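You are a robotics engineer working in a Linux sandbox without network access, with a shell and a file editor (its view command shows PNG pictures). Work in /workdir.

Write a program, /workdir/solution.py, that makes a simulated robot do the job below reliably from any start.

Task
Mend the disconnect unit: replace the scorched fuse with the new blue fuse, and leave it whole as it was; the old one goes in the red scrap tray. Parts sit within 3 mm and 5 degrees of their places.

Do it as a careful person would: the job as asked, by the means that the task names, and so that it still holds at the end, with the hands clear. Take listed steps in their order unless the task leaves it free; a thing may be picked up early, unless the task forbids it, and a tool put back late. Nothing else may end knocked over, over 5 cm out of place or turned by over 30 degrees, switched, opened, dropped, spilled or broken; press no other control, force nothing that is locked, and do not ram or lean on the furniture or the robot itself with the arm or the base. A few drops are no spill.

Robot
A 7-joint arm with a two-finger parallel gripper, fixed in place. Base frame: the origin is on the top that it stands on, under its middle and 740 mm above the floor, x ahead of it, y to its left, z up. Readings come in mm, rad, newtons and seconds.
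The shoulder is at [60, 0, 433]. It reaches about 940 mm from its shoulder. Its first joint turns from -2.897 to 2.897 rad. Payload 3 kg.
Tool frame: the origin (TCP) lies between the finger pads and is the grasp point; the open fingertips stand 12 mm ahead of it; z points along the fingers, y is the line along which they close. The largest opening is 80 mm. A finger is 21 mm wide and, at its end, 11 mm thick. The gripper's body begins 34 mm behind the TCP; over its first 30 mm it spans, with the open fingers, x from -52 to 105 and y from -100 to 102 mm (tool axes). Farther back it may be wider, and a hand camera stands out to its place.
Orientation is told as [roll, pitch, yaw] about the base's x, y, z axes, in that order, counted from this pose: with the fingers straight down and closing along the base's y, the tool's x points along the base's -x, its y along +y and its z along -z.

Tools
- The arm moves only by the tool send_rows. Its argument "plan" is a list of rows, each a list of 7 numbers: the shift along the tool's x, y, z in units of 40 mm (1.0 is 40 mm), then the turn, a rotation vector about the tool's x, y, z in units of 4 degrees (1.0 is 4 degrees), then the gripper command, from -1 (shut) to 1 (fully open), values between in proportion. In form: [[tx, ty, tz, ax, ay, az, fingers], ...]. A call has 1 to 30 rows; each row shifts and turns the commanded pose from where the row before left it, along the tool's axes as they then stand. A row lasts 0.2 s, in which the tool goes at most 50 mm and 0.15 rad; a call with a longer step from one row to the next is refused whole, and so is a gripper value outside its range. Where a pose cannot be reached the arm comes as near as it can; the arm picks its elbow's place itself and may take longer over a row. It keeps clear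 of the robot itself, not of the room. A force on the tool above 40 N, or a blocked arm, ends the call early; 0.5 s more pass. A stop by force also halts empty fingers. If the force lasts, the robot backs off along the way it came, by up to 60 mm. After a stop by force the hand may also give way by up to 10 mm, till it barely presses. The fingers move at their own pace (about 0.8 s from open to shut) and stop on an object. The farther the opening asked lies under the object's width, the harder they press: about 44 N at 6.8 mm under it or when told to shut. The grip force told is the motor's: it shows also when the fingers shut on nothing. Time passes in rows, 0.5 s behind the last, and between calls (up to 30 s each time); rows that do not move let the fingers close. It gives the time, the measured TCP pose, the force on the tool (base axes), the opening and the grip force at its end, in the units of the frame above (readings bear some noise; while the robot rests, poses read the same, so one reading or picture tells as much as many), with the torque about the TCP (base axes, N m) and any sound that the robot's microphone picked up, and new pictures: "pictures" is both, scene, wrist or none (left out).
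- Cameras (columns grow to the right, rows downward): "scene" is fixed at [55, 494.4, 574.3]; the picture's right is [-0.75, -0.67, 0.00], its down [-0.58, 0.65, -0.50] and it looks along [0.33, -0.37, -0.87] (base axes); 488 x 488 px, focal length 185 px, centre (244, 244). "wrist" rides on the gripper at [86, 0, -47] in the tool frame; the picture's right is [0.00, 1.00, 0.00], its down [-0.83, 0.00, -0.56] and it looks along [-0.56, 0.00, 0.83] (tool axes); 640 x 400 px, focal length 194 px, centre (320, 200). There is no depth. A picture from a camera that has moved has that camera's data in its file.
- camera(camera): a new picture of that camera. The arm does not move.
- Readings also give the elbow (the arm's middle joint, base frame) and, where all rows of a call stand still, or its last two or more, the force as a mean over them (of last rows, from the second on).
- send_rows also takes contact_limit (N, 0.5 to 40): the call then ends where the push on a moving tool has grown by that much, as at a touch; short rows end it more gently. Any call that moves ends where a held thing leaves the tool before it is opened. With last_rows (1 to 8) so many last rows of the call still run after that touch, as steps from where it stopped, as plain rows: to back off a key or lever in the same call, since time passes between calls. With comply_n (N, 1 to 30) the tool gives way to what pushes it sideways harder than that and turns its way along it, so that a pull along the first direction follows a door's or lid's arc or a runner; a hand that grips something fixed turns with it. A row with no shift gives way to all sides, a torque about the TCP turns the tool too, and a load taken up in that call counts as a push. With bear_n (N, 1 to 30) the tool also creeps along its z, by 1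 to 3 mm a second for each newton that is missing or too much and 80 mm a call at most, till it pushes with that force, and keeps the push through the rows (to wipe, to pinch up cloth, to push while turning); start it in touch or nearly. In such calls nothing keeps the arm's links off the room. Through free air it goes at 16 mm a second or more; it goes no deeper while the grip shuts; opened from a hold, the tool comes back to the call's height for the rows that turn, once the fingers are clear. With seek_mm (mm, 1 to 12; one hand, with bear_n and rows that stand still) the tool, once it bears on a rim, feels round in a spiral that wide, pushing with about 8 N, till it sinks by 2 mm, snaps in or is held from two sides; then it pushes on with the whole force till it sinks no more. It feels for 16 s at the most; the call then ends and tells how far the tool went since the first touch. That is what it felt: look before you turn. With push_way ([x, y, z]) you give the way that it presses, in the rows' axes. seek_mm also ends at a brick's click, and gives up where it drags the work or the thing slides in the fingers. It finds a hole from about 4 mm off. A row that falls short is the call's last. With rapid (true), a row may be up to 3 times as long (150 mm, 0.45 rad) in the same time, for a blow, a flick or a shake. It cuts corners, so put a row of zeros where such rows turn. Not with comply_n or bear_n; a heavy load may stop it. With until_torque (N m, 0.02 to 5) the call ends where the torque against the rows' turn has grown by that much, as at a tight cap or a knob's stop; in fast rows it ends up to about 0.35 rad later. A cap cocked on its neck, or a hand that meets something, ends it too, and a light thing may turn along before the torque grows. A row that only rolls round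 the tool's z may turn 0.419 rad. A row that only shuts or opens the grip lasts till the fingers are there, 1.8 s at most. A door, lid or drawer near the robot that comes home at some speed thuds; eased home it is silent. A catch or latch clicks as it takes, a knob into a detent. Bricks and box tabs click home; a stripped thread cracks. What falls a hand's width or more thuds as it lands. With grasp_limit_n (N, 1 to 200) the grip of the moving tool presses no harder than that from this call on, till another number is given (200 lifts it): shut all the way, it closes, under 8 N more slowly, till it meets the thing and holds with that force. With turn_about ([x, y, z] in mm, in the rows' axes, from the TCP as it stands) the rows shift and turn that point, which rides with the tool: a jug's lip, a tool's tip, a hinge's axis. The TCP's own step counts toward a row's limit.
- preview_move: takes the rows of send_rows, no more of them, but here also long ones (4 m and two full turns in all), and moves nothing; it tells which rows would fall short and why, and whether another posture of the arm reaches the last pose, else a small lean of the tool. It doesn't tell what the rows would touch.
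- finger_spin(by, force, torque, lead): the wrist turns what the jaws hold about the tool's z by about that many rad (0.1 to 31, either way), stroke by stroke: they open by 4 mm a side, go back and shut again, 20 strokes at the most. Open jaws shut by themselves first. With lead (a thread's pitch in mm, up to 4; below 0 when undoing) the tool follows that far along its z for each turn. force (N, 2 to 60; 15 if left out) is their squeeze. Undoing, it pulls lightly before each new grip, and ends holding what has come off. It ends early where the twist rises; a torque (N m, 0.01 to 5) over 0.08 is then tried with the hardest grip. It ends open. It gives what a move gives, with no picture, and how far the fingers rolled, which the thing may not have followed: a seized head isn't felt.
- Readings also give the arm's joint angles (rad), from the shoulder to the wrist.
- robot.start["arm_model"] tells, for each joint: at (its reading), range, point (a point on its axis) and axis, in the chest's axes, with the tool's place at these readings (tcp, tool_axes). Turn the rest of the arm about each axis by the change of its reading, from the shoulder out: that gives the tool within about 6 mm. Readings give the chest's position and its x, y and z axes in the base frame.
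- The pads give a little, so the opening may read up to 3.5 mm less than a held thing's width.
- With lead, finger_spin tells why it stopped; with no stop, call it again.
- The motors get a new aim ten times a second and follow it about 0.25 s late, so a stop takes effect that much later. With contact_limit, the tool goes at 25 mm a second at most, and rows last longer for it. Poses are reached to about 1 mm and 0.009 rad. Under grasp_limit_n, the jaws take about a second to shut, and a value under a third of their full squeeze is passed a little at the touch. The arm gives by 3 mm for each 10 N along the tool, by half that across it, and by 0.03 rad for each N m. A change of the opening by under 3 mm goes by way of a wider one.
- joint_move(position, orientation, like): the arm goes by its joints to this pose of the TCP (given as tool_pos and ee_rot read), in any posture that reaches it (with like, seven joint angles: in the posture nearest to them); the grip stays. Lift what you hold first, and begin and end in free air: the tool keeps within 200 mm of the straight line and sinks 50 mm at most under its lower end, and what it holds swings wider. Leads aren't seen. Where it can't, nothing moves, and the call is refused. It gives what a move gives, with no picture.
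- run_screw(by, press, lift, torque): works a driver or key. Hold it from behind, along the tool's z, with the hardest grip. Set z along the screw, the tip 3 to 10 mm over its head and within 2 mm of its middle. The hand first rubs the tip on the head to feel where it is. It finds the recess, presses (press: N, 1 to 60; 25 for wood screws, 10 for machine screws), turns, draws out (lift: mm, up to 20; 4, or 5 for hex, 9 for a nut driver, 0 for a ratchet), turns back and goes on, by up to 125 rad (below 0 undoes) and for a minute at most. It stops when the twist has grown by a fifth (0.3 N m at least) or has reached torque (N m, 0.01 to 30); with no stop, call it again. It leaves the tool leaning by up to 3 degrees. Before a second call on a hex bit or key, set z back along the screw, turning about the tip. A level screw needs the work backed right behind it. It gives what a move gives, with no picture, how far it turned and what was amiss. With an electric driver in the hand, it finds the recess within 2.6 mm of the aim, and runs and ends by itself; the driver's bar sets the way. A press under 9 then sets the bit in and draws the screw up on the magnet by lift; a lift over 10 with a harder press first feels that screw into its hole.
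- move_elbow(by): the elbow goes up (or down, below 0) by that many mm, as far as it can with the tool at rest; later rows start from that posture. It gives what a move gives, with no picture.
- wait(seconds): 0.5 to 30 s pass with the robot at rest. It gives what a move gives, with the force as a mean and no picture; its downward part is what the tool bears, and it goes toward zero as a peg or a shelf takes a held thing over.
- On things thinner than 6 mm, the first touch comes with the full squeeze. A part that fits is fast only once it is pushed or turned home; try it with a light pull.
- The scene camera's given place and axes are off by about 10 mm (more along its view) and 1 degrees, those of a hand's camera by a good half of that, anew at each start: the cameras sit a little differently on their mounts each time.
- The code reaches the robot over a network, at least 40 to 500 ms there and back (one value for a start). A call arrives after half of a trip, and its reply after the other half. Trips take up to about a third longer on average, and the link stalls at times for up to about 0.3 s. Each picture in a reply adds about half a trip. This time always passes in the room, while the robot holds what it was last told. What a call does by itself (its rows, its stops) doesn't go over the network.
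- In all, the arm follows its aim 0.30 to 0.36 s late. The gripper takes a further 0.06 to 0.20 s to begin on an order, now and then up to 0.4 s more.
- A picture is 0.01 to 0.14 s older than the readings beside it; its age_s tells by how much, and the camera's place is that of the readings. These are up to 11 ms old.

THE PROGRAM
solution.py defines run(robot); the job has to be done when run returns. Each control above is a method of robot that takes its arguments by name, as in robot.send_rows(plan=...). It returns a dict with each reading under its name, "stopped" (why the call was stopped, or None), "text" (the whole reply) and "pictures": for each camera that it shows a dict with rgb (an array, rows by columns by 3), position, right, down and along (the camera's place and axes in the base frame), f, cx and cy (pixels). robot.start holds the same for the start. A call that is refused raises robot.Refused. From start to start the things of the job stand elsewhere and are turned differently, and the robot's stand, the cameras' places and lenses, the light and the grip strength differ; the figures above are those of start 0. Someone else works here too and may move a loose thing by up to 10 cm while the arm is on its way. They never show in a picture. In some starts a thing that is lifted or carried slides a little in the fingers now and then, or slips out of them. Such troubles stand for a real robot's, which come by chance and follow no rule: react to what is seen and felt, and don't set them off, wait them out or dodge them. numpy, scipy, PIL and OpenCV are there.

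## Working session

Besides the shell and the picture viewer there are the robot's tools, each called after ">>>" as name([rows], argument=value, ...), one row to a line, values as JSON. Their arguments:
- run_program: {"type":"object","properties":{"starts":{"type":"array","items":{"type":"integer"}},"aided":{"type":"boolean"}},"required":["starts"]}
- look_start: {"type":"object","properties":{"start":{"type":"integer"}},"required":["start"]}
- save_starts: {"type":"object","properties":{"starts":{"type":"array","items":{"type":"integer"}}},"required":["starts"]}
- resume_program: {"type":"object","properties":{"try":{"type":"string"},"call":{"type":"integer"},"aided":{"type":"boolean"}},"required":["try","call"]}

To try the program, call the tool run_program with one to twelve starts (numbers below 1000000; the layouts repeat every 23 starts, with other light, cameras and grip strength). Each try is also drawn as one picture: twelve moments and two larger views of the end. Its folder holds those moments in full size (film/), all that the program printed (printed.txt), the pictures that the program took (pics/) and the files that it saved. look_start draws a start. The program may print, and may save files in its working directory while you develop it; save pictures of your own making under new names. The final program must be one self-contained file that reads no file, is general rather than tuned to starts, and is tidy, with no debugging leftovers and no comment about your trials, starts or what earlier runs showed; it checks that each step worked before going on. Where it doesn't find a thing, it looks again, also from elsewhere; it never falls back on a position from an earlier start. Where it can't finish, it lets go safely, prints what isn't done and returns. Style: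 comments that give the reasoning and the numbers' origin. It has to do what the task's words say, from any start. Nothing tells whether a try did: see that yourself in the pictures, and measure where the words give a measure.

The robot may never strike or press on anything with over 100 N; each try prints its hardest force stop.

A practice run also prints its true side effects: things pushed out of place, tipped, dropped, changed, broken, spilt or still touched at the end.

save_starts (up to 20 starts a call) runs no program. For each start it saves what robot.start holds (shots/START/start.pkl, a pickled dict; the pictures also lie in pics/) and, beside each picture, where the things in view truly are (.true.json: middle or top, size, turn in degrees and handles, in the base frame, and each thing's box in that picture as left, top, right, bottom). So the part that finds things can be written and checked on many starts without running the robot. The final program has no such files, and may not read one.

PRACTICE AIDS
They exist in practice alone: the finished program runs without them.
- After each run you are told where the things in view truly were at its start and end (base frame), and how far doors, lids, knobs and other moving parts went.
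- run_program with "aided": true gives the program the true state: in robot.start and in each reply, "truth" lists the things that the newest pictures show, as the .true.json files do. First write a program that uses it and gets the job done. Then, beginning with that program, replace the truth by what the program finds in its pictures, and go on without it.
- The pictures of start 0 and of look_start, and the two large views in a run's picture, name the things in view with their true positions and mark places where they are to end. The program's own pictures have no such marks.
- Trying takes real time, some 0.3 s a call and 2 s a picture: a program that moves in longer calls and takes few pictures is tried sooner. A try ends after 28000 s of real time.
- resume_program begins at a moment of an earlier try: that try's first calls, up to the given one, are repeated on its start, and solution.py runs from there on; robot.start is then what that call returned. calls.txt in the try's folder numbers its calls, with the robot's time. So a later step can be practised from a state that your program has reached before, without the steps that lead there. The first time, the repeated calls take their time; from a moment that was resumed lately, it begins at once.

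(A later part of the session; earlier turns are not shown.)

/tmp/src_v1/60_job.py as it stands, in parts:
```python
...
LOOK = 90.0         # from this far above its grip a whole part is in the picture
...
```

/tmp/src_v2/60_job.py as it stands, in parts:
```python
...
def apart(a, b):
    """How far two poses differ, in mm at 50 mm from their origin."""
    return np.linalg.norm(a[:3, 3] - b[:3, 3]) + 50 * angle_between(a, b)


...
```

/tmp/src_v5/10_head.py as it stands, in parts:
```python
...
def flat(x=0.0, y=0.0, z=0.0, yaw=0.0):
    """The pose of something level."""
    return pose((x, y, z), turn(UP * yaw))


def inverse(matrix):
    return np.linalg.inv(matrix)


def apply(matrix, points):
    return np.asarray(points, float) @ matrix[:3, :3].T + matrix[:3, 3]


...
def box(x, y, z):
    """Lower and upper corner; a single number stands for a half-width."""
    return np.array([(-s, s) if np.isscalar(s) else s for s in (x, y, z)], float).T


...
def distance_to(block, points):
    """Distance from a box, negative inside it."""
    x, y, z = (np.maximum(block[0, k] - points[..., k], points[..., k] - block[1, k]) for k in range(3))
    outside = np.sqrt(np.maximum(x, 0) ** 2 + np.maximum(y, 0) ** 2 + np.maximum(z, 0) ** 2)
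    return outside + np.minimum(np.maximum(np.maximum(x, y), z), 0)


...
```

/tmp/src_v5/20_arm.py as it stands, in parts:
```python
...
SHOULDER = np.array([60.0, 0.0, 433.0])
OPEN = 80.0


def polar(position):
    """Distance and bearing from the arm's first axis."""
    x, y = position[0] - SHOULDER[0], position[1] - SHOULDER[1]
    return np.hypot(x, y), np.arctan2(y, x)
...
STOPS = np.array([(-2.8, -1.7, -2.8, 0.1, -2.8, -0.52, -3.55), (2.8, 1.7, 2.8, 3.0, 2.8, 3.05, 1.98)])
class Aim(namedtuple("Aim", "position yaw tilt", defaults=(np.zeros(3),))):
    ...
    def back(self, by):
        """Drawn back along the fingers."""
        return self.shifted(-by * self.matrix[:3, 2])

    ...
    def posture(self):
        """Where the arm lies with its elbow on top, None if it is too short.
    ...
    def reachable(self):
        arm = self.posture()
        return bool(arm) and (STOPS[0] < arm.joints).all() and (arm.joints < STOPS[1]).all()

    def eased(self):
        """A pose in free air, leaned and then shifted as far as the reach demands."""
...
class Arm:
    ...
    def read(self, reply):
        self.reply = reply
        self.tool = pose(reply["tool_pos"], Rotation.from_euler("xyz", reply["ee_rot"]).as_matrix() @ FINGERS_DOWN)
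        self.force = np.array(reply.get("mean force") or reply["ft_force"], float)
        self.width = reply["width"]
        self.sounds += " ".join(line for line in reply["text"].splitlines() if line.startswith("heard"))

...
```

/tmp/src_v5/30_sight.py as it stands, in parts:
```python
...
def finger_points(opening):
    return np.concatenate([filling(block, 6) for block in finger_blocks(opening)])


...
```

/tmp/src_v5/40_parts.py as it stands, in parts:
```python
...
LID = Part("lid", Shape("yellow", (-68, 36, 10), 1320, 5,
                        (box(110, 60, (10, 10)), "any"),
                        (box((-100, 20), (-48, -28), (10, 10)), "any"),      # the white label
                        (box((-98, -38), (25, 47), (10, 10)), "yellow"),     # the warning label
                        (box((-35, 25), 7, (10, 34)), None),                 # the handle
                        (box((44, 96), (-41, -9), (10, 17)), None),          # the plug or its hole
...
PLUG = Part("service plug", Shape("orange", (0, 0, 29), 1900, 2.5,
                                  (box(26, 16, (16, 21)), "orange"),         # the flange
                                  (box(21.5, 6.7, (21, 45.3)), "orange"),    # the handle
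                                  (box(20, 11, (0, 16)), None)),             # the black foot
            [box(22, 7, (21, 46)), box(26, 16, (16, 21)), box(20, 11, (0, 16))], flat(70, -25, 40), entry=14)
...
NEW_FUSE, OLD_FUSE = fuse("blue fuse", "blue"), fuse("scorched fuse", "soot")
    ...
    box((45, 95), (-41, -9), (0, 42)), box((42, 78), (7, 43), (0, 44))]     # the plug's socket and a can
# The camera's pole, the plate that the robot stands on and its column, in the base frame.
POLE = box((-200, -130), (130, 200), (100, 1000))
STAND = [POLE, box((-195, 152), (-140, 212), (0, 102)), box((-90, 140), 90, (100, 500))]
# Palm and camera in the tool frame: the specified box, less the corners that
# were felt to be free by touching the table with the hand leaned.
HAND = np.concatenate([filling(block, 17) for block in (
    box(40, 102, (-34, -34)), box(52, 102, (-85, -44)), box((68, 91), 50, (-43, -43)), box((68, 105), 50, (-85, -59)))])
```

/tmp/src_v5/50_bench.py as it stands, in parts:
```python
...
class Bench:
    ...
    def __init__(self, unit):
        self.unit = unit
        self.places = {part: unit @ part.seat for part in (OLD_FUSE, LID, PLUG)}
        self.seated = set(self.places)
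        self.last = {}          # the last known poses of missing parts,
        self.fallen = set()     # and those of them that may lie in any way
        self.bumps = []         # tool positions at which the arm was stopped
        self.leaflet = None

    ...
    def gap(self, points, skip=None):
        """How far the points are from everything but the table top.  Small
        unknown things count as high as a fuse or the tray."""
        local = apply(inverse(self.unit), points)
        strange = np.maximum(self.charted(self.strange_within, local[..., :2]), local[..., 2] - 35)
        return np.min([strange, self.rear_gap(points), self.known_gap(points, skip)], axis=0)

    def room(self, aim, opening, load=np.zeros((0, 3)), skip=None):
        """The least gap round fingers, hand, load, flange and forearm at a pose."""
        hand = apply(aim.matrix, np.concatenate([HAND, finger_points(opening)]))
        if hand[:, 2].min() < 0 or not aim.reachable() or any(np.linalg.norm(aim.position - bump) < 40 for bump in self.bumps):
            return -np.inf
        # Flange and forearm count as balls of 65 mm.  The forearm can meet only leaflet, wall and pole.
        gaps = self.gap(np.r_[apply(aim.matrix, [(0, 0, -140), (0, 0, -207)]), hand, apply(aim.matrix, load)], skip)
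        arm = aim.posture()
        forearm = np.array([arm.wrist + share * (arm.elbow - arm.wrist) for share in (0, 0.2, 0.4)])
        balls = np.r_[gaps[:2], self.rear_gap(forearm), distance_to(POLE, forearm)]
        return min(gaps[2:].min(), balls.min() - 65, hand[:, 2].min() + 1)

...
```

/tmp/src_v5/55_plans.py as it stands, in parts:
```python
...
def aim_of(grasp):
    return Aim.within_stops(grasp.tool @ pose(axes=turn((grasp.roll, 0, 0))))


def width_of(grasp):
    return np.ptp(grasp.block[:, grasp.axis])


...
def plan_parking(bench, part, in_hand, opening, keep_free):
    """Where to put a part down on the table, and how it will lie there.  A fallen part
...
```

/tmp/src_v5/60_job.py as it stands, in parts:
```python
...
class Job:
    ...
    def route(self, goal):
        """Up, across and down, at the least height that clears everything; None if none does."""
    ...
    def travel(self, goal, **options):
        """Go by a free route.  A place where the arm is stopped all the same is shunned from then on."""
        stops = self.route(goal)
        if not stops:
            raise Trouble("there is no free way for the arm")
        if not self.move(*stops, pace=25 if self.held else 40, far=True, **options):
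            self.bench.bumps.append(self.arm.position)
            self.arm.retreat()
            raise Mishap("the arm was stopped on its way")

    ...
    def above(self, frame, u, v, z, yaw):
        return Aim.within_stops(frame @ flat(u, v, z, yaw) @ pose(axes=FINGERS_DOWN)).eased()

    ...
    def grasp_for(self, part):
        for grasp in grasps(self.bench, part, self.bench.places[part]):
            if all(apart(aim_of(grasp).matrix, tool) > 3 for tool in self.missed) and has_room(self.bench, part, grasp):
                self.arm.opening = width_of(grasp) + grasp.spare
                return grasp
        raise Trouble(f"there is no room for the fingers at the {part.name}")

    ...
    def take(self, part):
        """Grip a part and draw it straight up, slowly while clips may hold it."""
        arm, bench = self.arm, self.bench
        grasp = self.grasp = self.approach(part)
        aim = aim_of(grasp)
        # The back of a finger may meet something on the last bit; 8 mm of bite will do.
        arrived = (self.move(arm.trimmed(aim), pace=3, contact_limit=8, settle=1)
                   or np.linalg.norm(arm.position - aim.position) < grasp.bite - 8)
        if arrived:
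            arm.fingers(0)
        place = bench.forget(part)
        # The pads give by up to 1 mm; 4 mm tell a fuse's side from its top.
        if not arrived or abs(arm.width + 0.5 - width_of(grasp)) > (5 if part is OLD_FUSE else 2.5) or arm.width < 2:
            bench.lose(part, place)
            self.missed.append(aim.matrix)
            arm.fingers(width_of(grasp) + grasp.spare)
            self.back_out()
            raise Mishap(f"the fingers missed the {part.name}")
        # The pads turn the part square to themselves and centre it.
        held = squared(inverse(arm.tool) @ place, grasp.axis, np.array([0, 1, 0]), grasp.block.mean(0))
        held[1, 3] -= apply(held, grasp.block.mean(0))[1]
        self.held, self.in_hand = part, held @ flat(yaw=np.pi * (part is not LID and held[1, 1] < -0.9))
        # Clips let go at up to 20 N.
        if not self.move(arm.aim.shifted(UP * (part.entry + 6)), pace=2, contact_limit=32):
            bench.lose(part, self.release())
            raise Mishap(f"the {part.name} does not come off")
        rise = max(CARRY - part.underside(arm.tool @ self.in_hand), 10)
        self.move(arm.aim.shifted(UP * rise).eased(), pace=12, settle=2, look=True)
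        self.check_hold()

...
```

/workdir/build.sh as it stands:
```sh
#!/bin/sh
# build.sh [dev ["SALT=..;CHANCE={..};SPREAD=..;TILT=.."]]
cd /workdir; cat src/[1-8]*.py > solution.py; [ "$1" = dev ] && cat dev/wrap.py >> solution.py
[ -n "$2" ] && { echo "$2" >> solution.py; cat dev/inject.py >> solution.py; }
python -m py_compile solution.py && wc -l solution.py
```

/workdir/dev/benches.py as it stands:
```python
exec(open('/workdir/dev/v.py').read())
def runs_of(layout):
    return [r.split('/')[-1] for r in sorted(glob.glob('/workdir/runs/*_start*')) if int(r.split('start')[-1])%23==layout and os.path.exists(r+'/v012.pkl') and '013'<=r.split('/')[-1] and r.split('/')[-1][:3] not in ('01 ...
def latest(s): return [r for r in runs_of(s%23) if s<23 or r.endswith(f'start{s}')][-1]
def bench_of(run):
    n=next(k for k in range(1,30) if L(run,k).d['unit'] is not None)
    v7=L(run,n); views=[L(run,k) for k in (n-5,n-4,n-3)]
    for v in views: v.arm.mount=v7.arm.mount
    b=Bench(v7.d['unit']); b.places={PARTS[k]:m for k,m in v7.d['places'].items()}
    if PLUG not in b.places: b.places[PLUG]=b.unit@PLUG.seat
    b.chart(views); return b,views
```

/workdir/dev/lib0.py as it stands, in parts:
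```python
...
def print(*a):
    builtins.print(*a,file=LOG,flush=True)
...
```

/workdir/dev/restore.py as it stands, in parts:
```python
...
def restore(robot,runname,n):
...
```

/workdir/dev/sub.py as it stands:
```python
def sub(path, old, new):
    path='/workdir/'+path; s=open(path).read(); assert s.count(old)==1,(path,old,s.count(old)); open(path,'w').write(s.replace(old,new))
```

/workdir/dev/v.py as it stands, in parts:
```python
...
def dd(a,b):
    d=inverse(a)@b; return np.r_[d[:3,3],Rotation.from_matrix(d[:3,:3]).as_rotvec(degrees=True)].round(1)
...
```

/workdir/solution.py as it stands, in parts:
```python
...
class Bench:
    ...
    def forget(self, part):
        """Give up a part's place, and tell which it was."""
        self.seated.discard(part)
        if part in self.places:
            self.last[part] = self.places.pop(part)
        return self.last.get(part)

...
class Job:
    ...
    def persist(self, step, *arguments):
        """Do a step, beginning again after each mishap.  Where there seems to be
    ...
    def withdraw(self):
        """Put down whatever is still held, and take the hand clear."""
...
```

```bash
cd /workdir; grep -A3 -E "^(1.85 0 (320|360|400)|1.5 0 320|0.8 0 290|2.0 0 400|2.0 -1.57 400|1.7 1.57 290)" runs/035_start28/map.txt | cut -c1-900
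```

```text
0.8 0 290 would fall short: row 10 (row 10: joint 4 at its end (1 is at the shoulder); short by 17.0 mm and 0.0 rad; another posture of the arm reaches the last pose)
0.8 0 305 every row is in reach
0.8 0 320 every row is in reach
0.8 0 340 every row is in reach
--
1.5 0 320 would fall short: row 14 (row 14: the arm would meet the robot's body; short by 13.0 mm and 0.0 rad; no clear posture reaches the last pose from here; it does with the tool turned by [-0.192, -0.175, 0.0] rad about the base axes)
1.5 0 340 every row is in reach
1.5 0 360 every row is in reach
1.5 0 400 every row is in reach
--
1.7 1.57 290 would fall short: row 10, 11, 12, 13, 14 (row 10: joint 1, 4 at its end (1 is at the shoulder); short by 22.0 mm and 0.0 rad; no clear posture reaches the last pose from here; it does with the tool turned by [-0.524, -0.07, 0.0] rad about the base axes)
1.7 1.57 305 would fall short: row 13, 14 (row 13: the arm would meet the robot's body; short by 10.0 mm and 0.0 rad; no clear posture reaches the last pose from here; it does with the tool turned by [-0.524, -0.07, 0.0] rad about the base axes)
1.7 1.57 320 would fall short: row 13, 14 (row 13: the arm would meet the robot's body; short by 9.0 mm and 0.0 rad; no clear posture reaches the last pose from here; it does with the tool turned by [-0.157, -0.209, 0.0] rad about the base axes)
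1.7 1.57 340 every row is in reach
--
1.85 0 320 would fall short: row 9, 10, 11, 12, 13, 14 (row 9: the arm would meet the robot's body; short by 10.0 mm and 0.0 rad; no clear posture reaches the last pose from here; it does with the tool turned by [-0.244, -0.07, 0.0] rad about the base axes)
1.85 0 340 would fall short: row 9, 10, 11, 12, 13, 14 (row 9: the arm would meet the robot's body; short by 20.0 mm and 0.0 rad; another posture of the arm reaches the last pose)
1.85 0 360 would fall short: row 9, 10, 11, 12, 13, 14 (row 9: the arm would meet the robot's body; short by 30.0 mm and 0.0 rad; another posture of the arm reaches the last pose)
1.85 0 400 every row is in reach
1.85 1.57 290 would fall short: row 10, 11, 12, 13, 14 (row 10: joint 1, 4 at its end (1 is at the shoulder); short by 26.0 mm and 0.0 rad; no clear posture reaches the last pose from here)
1.85 1.57 305 would fall short: row 10, 11, 12, 13, 14 (row 10: the arm would meet the robot's body; short by 30.0 mm and 0.0 rad; no clear posture reaches the last pose from here; it does with the tool turned by [-0.506, -0.14, 0.0] rad about the base axes)
1.85 1.57 320 would fall short: row 9, 10, 11, 12, 13, 14 (row 9: the arm would meet the robot's body; short by 10.0 mm and 0.0 rad; no clear posture reaches the last pose from here; it does with the tool turned by [-0.506, -0.14, 0.0] rad about the base axes)
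--
2.0 -1.57 400 would fall short: row 1, 2, 3, 4, 5, 6, 7, 8, 9, 10, 11, 12, 13, 14 (row 1: the arm would meet the robot's body; short by 8.0 mm and 0.628 rad; another posture of the arm reaches the last pose)
2.0 0 290 would fall short: row 1, 2, 3, 4, 5, 6, 7, 8, 9, 10, 11, 12, 13, 14 (row 1: the arm would meet the robot's body; short by 110.0 mm and 0.838 rad; no clear posture reaches the last pose from here)
2.0 0 305 would fall short: row 1, 2, 3, 4, 5, 6, 7, 8, 9, 10, 11, 12, 13, 14 (row 1: the arm would meet the robot's body; short by 95.0 mm and 0.838 rad; no clear posture reaches the last pose from here; it does with the tool turned by [-0.471, -0.209, 0.0] rad about the base axes)
2.0 0 320 would fall short: row 1, 2, 3, 4, 5, 6, 7, 8, 9, 10, 11, 12, 13, 14 (row 1: the arm would meet the robot's body; short by 80.0 mm and 0.838 rad; no clear posture reaches the last pose from here; it does with the tool turned by [-0.471, -0.209, 0.0] rad about the base axes)
--
2.0 0 400 would fall short: row 1, 2, 3, 4, 5, 6, 7, 8, 9, 10, 11, 12, 13, 14 (row 1: the arm would meet the robot's body; short by 9.0 mm and 0.838 rad; another posture of the arm reaches the last pose)
2.0 1.57 290 would fall short: row 1, 2, 3, 4, 5, 6, 7, 8, 9, 10, 11, 12, 13, 14 (row 1: the arm would meet the robot's body; short by 110.0 mm and 2.391 rad; no clear posture reaches the last pose from here)
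2.0 1.57 305 would fall short: row 1, 2, 3, 4, 5, 6, 7, 8, 9, 10, 11, 12, 13, 14 (row 1: the arm would meet the robot's body; short by 95.0 mm and 2.391 rad; no clear posture reaches the last pose from here)
2.0 1.57 320 would fall short: row 1, 2, 3, 4, 5, 6, 7, 8, 9, 10, 11, 12, 13, 14 (row 1: the arm would meet the robot's body; short by 80.0 mm and 2.391 rad; no clear posture reaches the last pose from here; it does with the tool turned by [-0.471, -0.227, 0.0] rad about the base axes)
```

View /workdir/runs/035_start28/film.png

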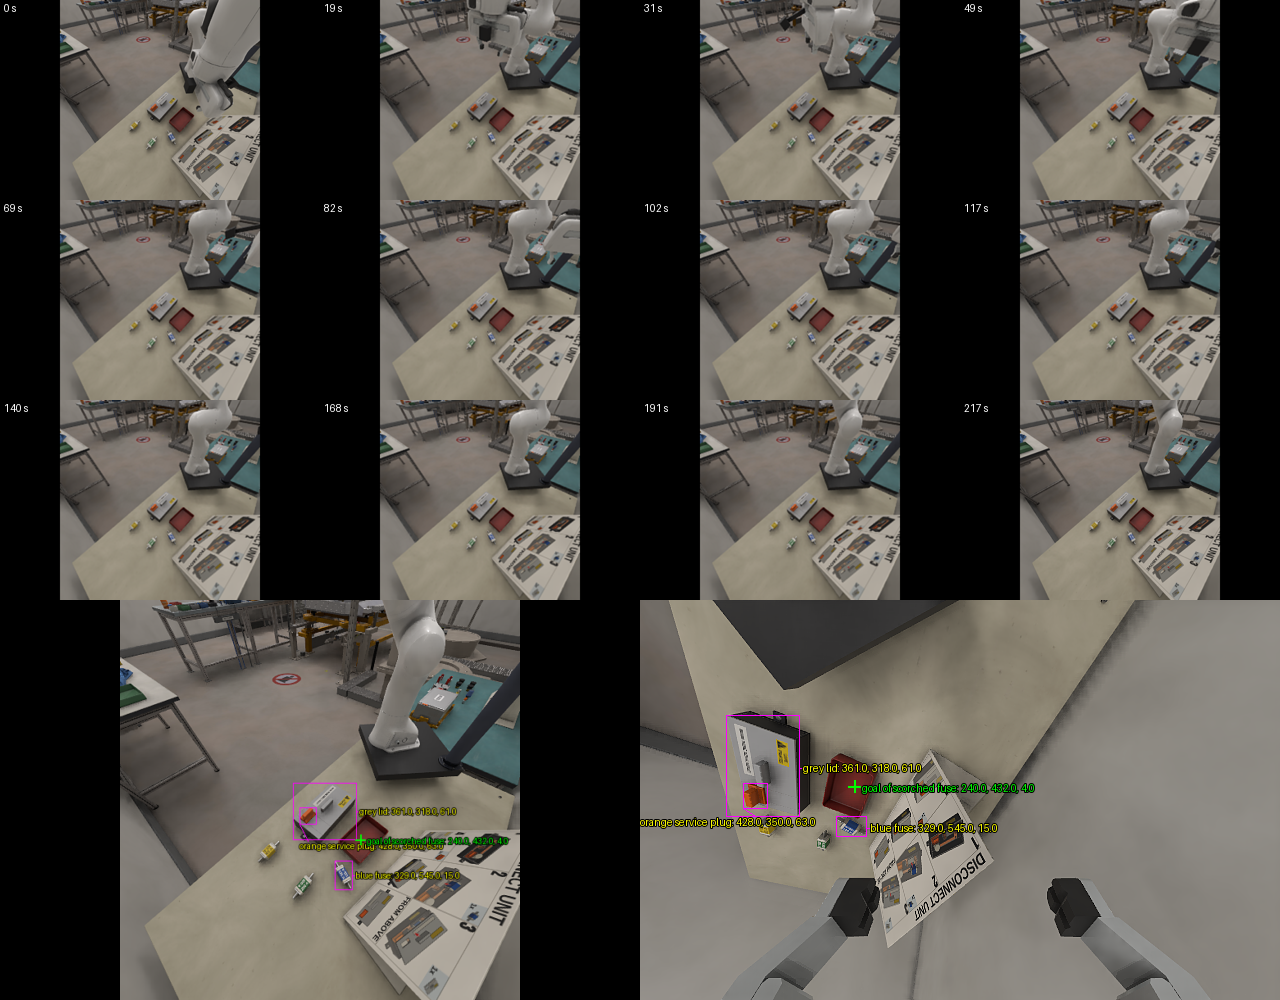

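```bash
cd /workdir; grep -n "" runs/034_start57/log.txt | cut -c1-220 | sed -n '60,150p' | grep -v straighten | sed -n '1,90p'; cat dev/plans.py
```

```text
60: 191.1 c56       view 13 drift 0.10 miss [ 0.7  1.2 -0.4  0.2 -0.1 -0. ]
61: 191.1 c56       -> True [-96.5 169.    4.    0.    0.  -15.9] truth-est [-0.2 -0.2  0. ] yaw 0.0
62: 191.1 c56   take blue fuse
63: 191.1 c56     approach blue fuse
64: 197.0 c57       sight blue fuse
65: 197.0 c57         view 14 drift 0.14 miss [ 1.2  0.6 -0.2  0.1 -0.1 -0.6]
66: 197.0 c57         -> True [ 97.9 126.6   0.    0.    0.  123.6] truth-est [-0.2 -0.6  0. ] yaw 0.5
67: 201.0 c58       view 15 drift 0.15 miss [ 1.4  1.1 -0.6  0.2 -0.  -0.4]
68: 201.0 c58       there 145 of 156
69: 201.0 c58       -> cost 1 w 26.0 spare 18 roll 0 tool in part [   0.    0.   22.   -0.   -0. -180.]
70: 211.7 c62     check_hold
71: 211.7 c62       view 16 drift 0.15 miss [ 2.2  1.   0.5 -0.1 -0.  -0.1]
72: 211.7 c62       -> True hold [-0.2  0.   0.5  0.   0.  -0. ] truth-est [ 0.4 -0.5  0.6] yaw -0.3 w 25.7 T (array([-0.2, -0.5,  5.9]), 0)
73: 211.7 c62   seat
75: 222.3 c67     check_hold
76: 222.3 c67       view 17 drift 0.03 miss [ 0.1  0.1  0.3 -0.  -0.1 -0. ]
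77: 222.3 c67       -> True hold [-0.2  0.   0.7  0.   0.  -0. ] truth-est [0.2 0.6 0.1] yaw 0.1 w 25.7 T (array([0. , 0.6, 6.2]), 0)
78: 224.9 c68     press
79: 228.2 c69       ! stopped in row 12: the force on the tool changed by as much as was asked; the commanded pose now lies on the r ['heard: snap'] F [-0.2 -0.8 -3.5] w 25.7 z 37.2
80: 229.7 c70       -> True short [-0.2 -0.2 -0.1] F [ 0.33 -0.68 -3.74]
81: 229.7 c70     release
82: 237.4 c74     view 18 drift 0.04 miss [-0.8 -0.3 -0.9  0.   0.  -0. ]
83: 237.4 c74     there 158 of 167
84: 237.4 c74   take lid
85: 237.4 c74     approach lid
86: 241.4 c75       sight lid
87: 241.4 c75         view 19 drift 0.03 miss [-0.8  0.4 -0.1  0.1  0.3  0. ]
88: 241.4 c75         -> True [276.  223.8   0.    0.    0.    0. ] truth-est [-0.1  0.2  0. ] yaw 0.1
89: 245.3 c76       view 20 drift 0.04 miss [-0.2 -0.2  0.7  0.1  0.3  0. ]
90: 245.3 c76       gone 1 of 189
91: 247.6 c77       sight lid
92: 247.6 c77         view 21 drift 0.04 miss [-0.7 -0.7  0.5  0.1  0.3  0. ]
93: 247.6 c77         gone 2 of 213
94: 247.6 c77         -> False False 
95: 247.6 c77       survey
96: 252.8 c78         view 22 drift 0.10 miss [-1.1  0.   0.2  0.1  0.3 -0. ]
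97: 259.3 c81         view 23 drift 0.12 miss [-0.3 -0.4 -0.1 -0.4  0.1  0.2]
98: 262.4 c82         view 24 drift 0.27 miss [-0.1 -0.7 -0.7 -0.2  0.1  0. ]
99: 262.4 c82         -> 
100:            scorched fuse [-96.5 169.    4.  -15.9] truth-est [-0.2 -0.2  0. ] yaw 0.0 
101:            green fuse [239.2 110.    0.    0.2] truth-est [ 0.7 -0.   0. ] yaw -0.1 
102:            service plug [202.7  32.    0.    0.6] truth-est [0.6 0.2 0. ] yaw -0.5 
103:            scrap tray [-107.9  172.2    0.   -15.7] truth-est [0.5 0.3 0.5] yaw -0.2 
104:            yellow fuse [240.1 -50.1   0.   -0. ] truth-est [0.1 0.4 0. ] yaw 0.1 
105:            lid [188.2 252.4   0.   -3. ] truth-est [-0.  -0.3  0. ] yaw 0.1
106: 300.4 c85       sight lid
107: 300.4 c85         view 25 drift 0.00 miss [ 0.4 -0.5  0.2 -0.1  0.1 -0.1]
108: 300.4 c85         -> True [188.4 252.5   0.    0.    0.   -3.1] truth-est [-0.2 -0.4  0. ] yaw 0.2
109: 305.6 c86       view 26 drift 0.00 miss [-0.1 -0.1 -0.8 -0.1  0.1 -0.1]
110: 305.6 c86       there 178 of 184
111: 305.6 c86       -> cost 12 w 14.0 spare 18 roll -0.2 tool in part [-5.  0. 26.  0.  0.  0.]
112: 318.1 c91     EXC Mishap('the fingers missed the lid')
113: 318.1 c91   survey
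114: 322.8 c92     view 27 drift 0.08 miss [-1.4  0.  -0.6 -0.2  0.1 -0. ]
115: 329.4 c95     view 28 drift 0.01 miss [-0.6 -1.4  0.1 -0.4 -0.2  0.1]
116: 332.5 c96     view 29 drift 0.26 miss [ 0.2 -1.6  0.2 -0.3 -0.1 -0.1]
117: 332.5 c96     -> 
118:            scorched fuse [-96.5 169.    4.  -15.9] truth-est [-0.2 -0.2  0. ] yaw 0.0 
119:            service plug [202.5  32.4   0.    0.4] truth-est [ 0.8 -0.2  0. ] yaw -0.3 
120:            yellow fuse [239.8 -49.7   0.   -0. ] truth-est [ 0.5 -0.1  0. ] yaw 0.1 
121:            scrap tray [-107.8  172.8    0.   -15.7] truth-est [ 0.6 -0.3  0.5] yaw -0.2 
122:            green fuse [239.2 110.1   0.    1. ] truth-est [ 0.8 -0.   0. ] yaw -0.9
123: 332.5 c96   locate lid
124: 362.2 c98     view 30 drift 0.18 miss [ 0.1  0.   0.1 -0.3 -0.1 -0. ]
126: 375.6 c104    view 31 drift 0.16 miss [-0.1 -0.  -0.1 -0.   0.1  0.1]
127: 381.3 c106    view 32 drift 0.21 miss [ 0.4 -0.   0.2  0.2  0.1 -0. ]
128: 381.3 c106    find_fallen support 0.97
129: 381.3 c106    -> at [123. 295.   8.] [188.9 252.9   0.    0.   -0.   -3.1] truth-est [-0.  -0.2  0. ] yaw 0.2
130: 381.3 c106  take lid
131: 381.3 c106    approach lid
132: 390.9 c107      sight lid
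133: 390.9 c107        view 33 drift 0.31 miss [-0.3 -1.1 -0.1 -0.   0.2 -0.2]
134: 390.9 c107        -> True [189.  252.9   0.    0.    0.   -3.1] truth-est [-0.1 -0.1  0. ] yaw 0.2
135: 394.9 c108      view 34 drift 0.30 miss [-0.1 -0.   0.5 -0.   0.3 -0.1]
136: 394.9 c108      there 181 of 197
137: 394.9 c108      -> cost 12 w 14.0 spare 10 roll 0 tool in part [ -6.9  -0.   31.5   0.  -11.5  -0. ]
138: 405.0 c112    check_hold
139: 405.0 c112      -> False hold [ 1.3 -0.  -6.8 -0.  11.8 -0. ] truth-est [0.3 0.4 0.4] yaw 0.0 w 13.7 T (array([-5.1,  0.4, 15.8]), 0)
140: 405.0 c112  seat
141: 405.0 c112    park
142: 416.4 c116      set_down
143: 422.3 c118        ! stopped in row 11: the force on the tool changed by as much as was asked; the commanded pose now lies on the r [] F [-0.8  0.3  0.4] w 13.7 z 35.6
144: 422.3 c118        release
145: 430.3 c122        -> True [-228.   -23.9   31.8    9.3   -9.3   89.7] lean 12 left at 0
146: 430.3 c122      sight lid
147: 430.3 c122        view 35 drift 0.00 miss [-0.1  0.2  0.1  0.  -0.   0.1]
148: 430.3 c122        -> True [-228.3  -15.6    0.     0.     0.    89.9] truth-est [-0.3  0.3 -0. ] yaw 0.2
149: 430.3 c122  take lid
150: 430.3 c122    approach lid
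# offline: righting plans on all layouts: plans.py PART ROLL PITCH starts...
exec(open('/workdir/dev/benches.py').read())
import time
part=globals()[sys.argv[1]]; roll,pitch=float(sys.argv[2]),float(sys.argv[3]); rng=np.random.default_rng(0)
for s in map(int,sys.argv[4:]):
    b,views=bench_of(latest(s)); t=time.time()
    keep=[(b.places[NEW_FUSE],box(45,45,50))]
    lid=plan_parking(b,LID,LID.usual_hold,32,keep)[1]
    plug=plan_parking(b,PLUG,PLUG.usual_hold,32,keep+[(lid,box(120,70,50))])[1]
    out=[s]; b.seated-={PLUG}
    if part is NEW_FUSE: b.places[PLUG],b.places[LID]=plug,lid; del b.places[OLD_FUSE]; keep=[]; at=b.places[NEW_FUSE]
    else: at=plug@flat(yaw=rng.uniform(0,6.28))
    P=at@pose(axes=turn(np.radians((roll,pitch,0)))); P=flat(z=-part.underside(P))@P
    for k in range(4):
        b.places[part]=P
        try:
            g=next(g for g in grasps(b,part,P) if has_room(b,part,g)); ih=inverse(aim_of(g).matrix)@P; del b.places[part]
            aim,P=plan_parking(b,part,ih,width_of(g)+g.spare,keep)
        except (Trouble,StopIteration) as e: out.append(f'| FAIL {e}'); break
        out.append(f"| c{g.cost:.0f} w{width_of(g):.0f} g{np.linalg.norm(aim_of(g).tilt):.2f}{'n' if g.tool[2,0]>0 else 'c'} s{np.linalg.norm(aim.tilt):.2f} >{np.degrees(lean_of(aim.matrix@ih)):.0f} at{dd(b.unit,P)[:2].round()} {time.time()-t:.0f}s")
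        if lean_of(P)<0.01: break
    print(*out,flush=True)
```

```bash
cd /workdir; cat > /tmp/e.py <<'E'
exec(open('/workdir/dev/sub.py').read())
sub('src/20_arm.py','''OPEN = 80.0
''','''OPEN = 80.0
# The camera's pole, the plate that the robot stands on and its column, in the base
# frame.  The plate counts 10 mm wider, since the arm keeps that far from itself.
POLE = box((-200, -130), (130, 200), (100, 1000))
STAND = [POLE, box((-205, 162), (-150, 222), (0, 102)), box((-90, 140), 90, (100, 500))]
''')
sub('src/40_parts.py','''# The camera's pole, the plate that the robot stands on and its column, in the base frame.
POLE = box((-200, -130), (130, 200), (100, 1000))
STAND = [POLE, box((-195, 152), (-140, 212), (0, 102)), box((-90, 140), 90, (100, 500))]
''','')
sub('src/20_arm.py','''        arm = self.posture()
        return bool(arm) and (STOPS[0] < arm.joints).all() and (arm.joints < STOPS[1]).all()
''','''        """Within the joints' stops, and with the 140 mm from the pole that the wrist's housing takes."""
        arm = self.posture()
        return bool(arm) and ((STOPS[0] < arm.joints) & (arm.joints < STOPS[1])).all() and distance_to(POLE, arm.wrist) > 140
''')
sub('src/50_bench.py','''        self.bumps = []         # tool positions at which the arm was stopped
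''','''        self.bumps = []         # tool poses at which the arm was stopped, or on the way to which
''')
sub('src/50_bench.py','''        hand = apply(aim.matrix, np.concatenate([HAND, finger_points(opening)]))
        if hand[:, 2].min() < 0 or not aim.reachable() or any(np.linalg.norm(aim.position - bump) < 40 for bump in self.bumps):
            return -np.inf
        # Flange and forearm count as balls of 65 mm.  The forearm can meet only leaflet, wall and pole.
        gaps = self.gap(np.r_[apply(aim.matrix, [(0, 0, -140), (0, 0, -207)]), hand, apply(aim.matrix, load)], skip)
''','''        tool = aim.matrix
        hand = apply(tool, np.concatenate([HAND, finger_points(opening)]))
        if hand[:, 2].min() < 0 or not aim.reachable() or any(apart(tool, bump) < 40 for bump in self.bumps):
            return -np.inf
        # Flange and forearm count as balls of 65 mm.  The forearm can meet only leaflet, wall and pole.
        gaps = self.gap(np.r_[apply(tool, [(0, 0, -140), (0, 0, -207)]), hand, apply(tool, load)], skip)
''')
sub('src/60_job.py','''        """Go by a free route.  A place where the arm is stopped all the same is shunned from then on."""''',
'''        """Go by a free route.  If the arm is stopped all the same, that place and the goal are shunned."""''')
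sub('src/60_job.py','''            self.bench.bumps.append(self.arm.position)
''','''            self.bench.bumps += [self.arm.tool, goal.matrix]
''')
sub('src/60_job.py','''        # The pads give by up to 1 mm; 4 mm tell a fuse's side from its top.
        if not arrived or abs(arm.width + 0.5 - width_of(grasp)) > (5 if part is OLD_FUSE else 2.5) or arm.width < 2:
''','''        # The pads give by up to 1 mm; 4 mm tell a fuse's side from its top.  Rolled fingers hold it askew.
        excess, slack = arm.width + 0.5 - width_of(grasp), 5 if part is OLD_FUSE else 2.5
        if not (arrived and -slack < excess < slack + grasp.bite * abs(grasp.roll) and arm.width > 2):
''')
E
python /tmp/e.py; ./build.sh dev; cat > dev/moved.py <<'E'
# offline: can each loose part still be taken after being moved by up to 10 cm?  moved.py layouts...
exec(open('/workdir/dev/benches.py').read())
import time
class FakeArm: pass
def job_of(b):
    j=Job.__new__(Job); j.bench=b; j.held=None; j.missed=[]; j.arm=FakeArm(); j.arm.opening=32
    j.arm.aim=j.above(b.unit,40,60,320,0); return j
rng=np.random.default_rng(1)
for s in list(map(int,sys.argv[1:])) or range(23):
    b,views=bench_of(latest(s)); t=time.time(); out=[s]
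    if NEW_FUSE not in b.places: print(s,'no blue'); continue
    keep=[(b.places[NEW_FUSE],box(45,45,50))]
    lid=plan_parking(b,LID,LID.usual_hold,32,keep)[1]
    plug=plan_parking(b,PLUG,PLUG.usual_hold,32,keep+[(lid,box(120,70,50))])[1]
    b.seated-={PLUG,LID}; b.places[LID],b.places[PLUG]=lid,plug; j=job_of(b)
    out+=['lid',dd(b.unit,lid)[[0,1,5]].round()]
    for part in (NEW_FUSE,LID,PLUG):
        home=b.places[part]; n=bad=0; costs=[]; fails=[]
        for k in range(200):
            if n>=16: break
            w=rng.uniform(0,6.28); r=rng.uniform(50,100) if n else 0
            P=flat(r*np.cos(w),r*np.sin(w))@home@flat(yaw=rng.normal(0,0.1)*(n>0))
            pts=apply(P,part.points)
            if n and (b.gap(pts,skip=part).min()<5 or apply(inverse(b.unit),pts)[:,1].min()<b.front_edge): continue
            n+=1; b.places[part]=P
            try:
                g=j.grasp_for(part); assert j.route(aim_of(g).back(LOOK).eased()),'route'; costs.append(g.cost)
            except (Trouble,AssertionError) as e: bad+=1; fails.append((str(e)[:5],*dd(b.unit,P)[:2].round().astype(int).tolist()))
        b.places[part]=home
        out+=['|',part.name[:4],f'{bad}/{n}','c0 %.0f max %.0f'%(costs[0],max(costs)),*fails[:3]]
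        if part is not PLUG: b.places[part]=b.unit@part.seat
    print(*out,'%.0fs'%(time.time()-t),flush=True)
E
(OMP_NUM_THREADS=1 timeout 570 python dev/moved.py $(seq 0 11) > /tmp/m1.txt 2>&1 & OMP_NUM_THREADS=1 timeout 570 python dev/moved.py $(seq 12 22) > /tmp/m2.txt 2>&1; wait); cat /tmp/m1.txt /tmp/m2.txt
```

```text
1576 solution.py
Traceback (most recent call last):
  File "/workdir/dev/moved.py", line 27, in <module>
    g=j.grasp_for(part); assert j.route(aim_of(g).back(LOOK).eased()),'route'; costs.append(g.cost)
                                ~~~~~~~^^^^^^^^^^^^^^^^^^^^^^^^^^^^^^
  File "<string>", line 1105, in route
AttributeError: 'FakeArm' object has no attribute 'way'
Traceback (most recent call last):
  File "/workdir/dev/moved.py", line 27, in <module>
    g=j.grasp_for(part); assert j.route(aim_of(g).back(LOOK).eased()),'route'; costs.append(g.cost)
                                ~~~~~~~^^^^^^^^^^^^^^^^^^^^^^^^^^^^^^
  File "<string>", line 1105, in route
AttributeError: 'FakeArm' object has no attribute 'way'
```

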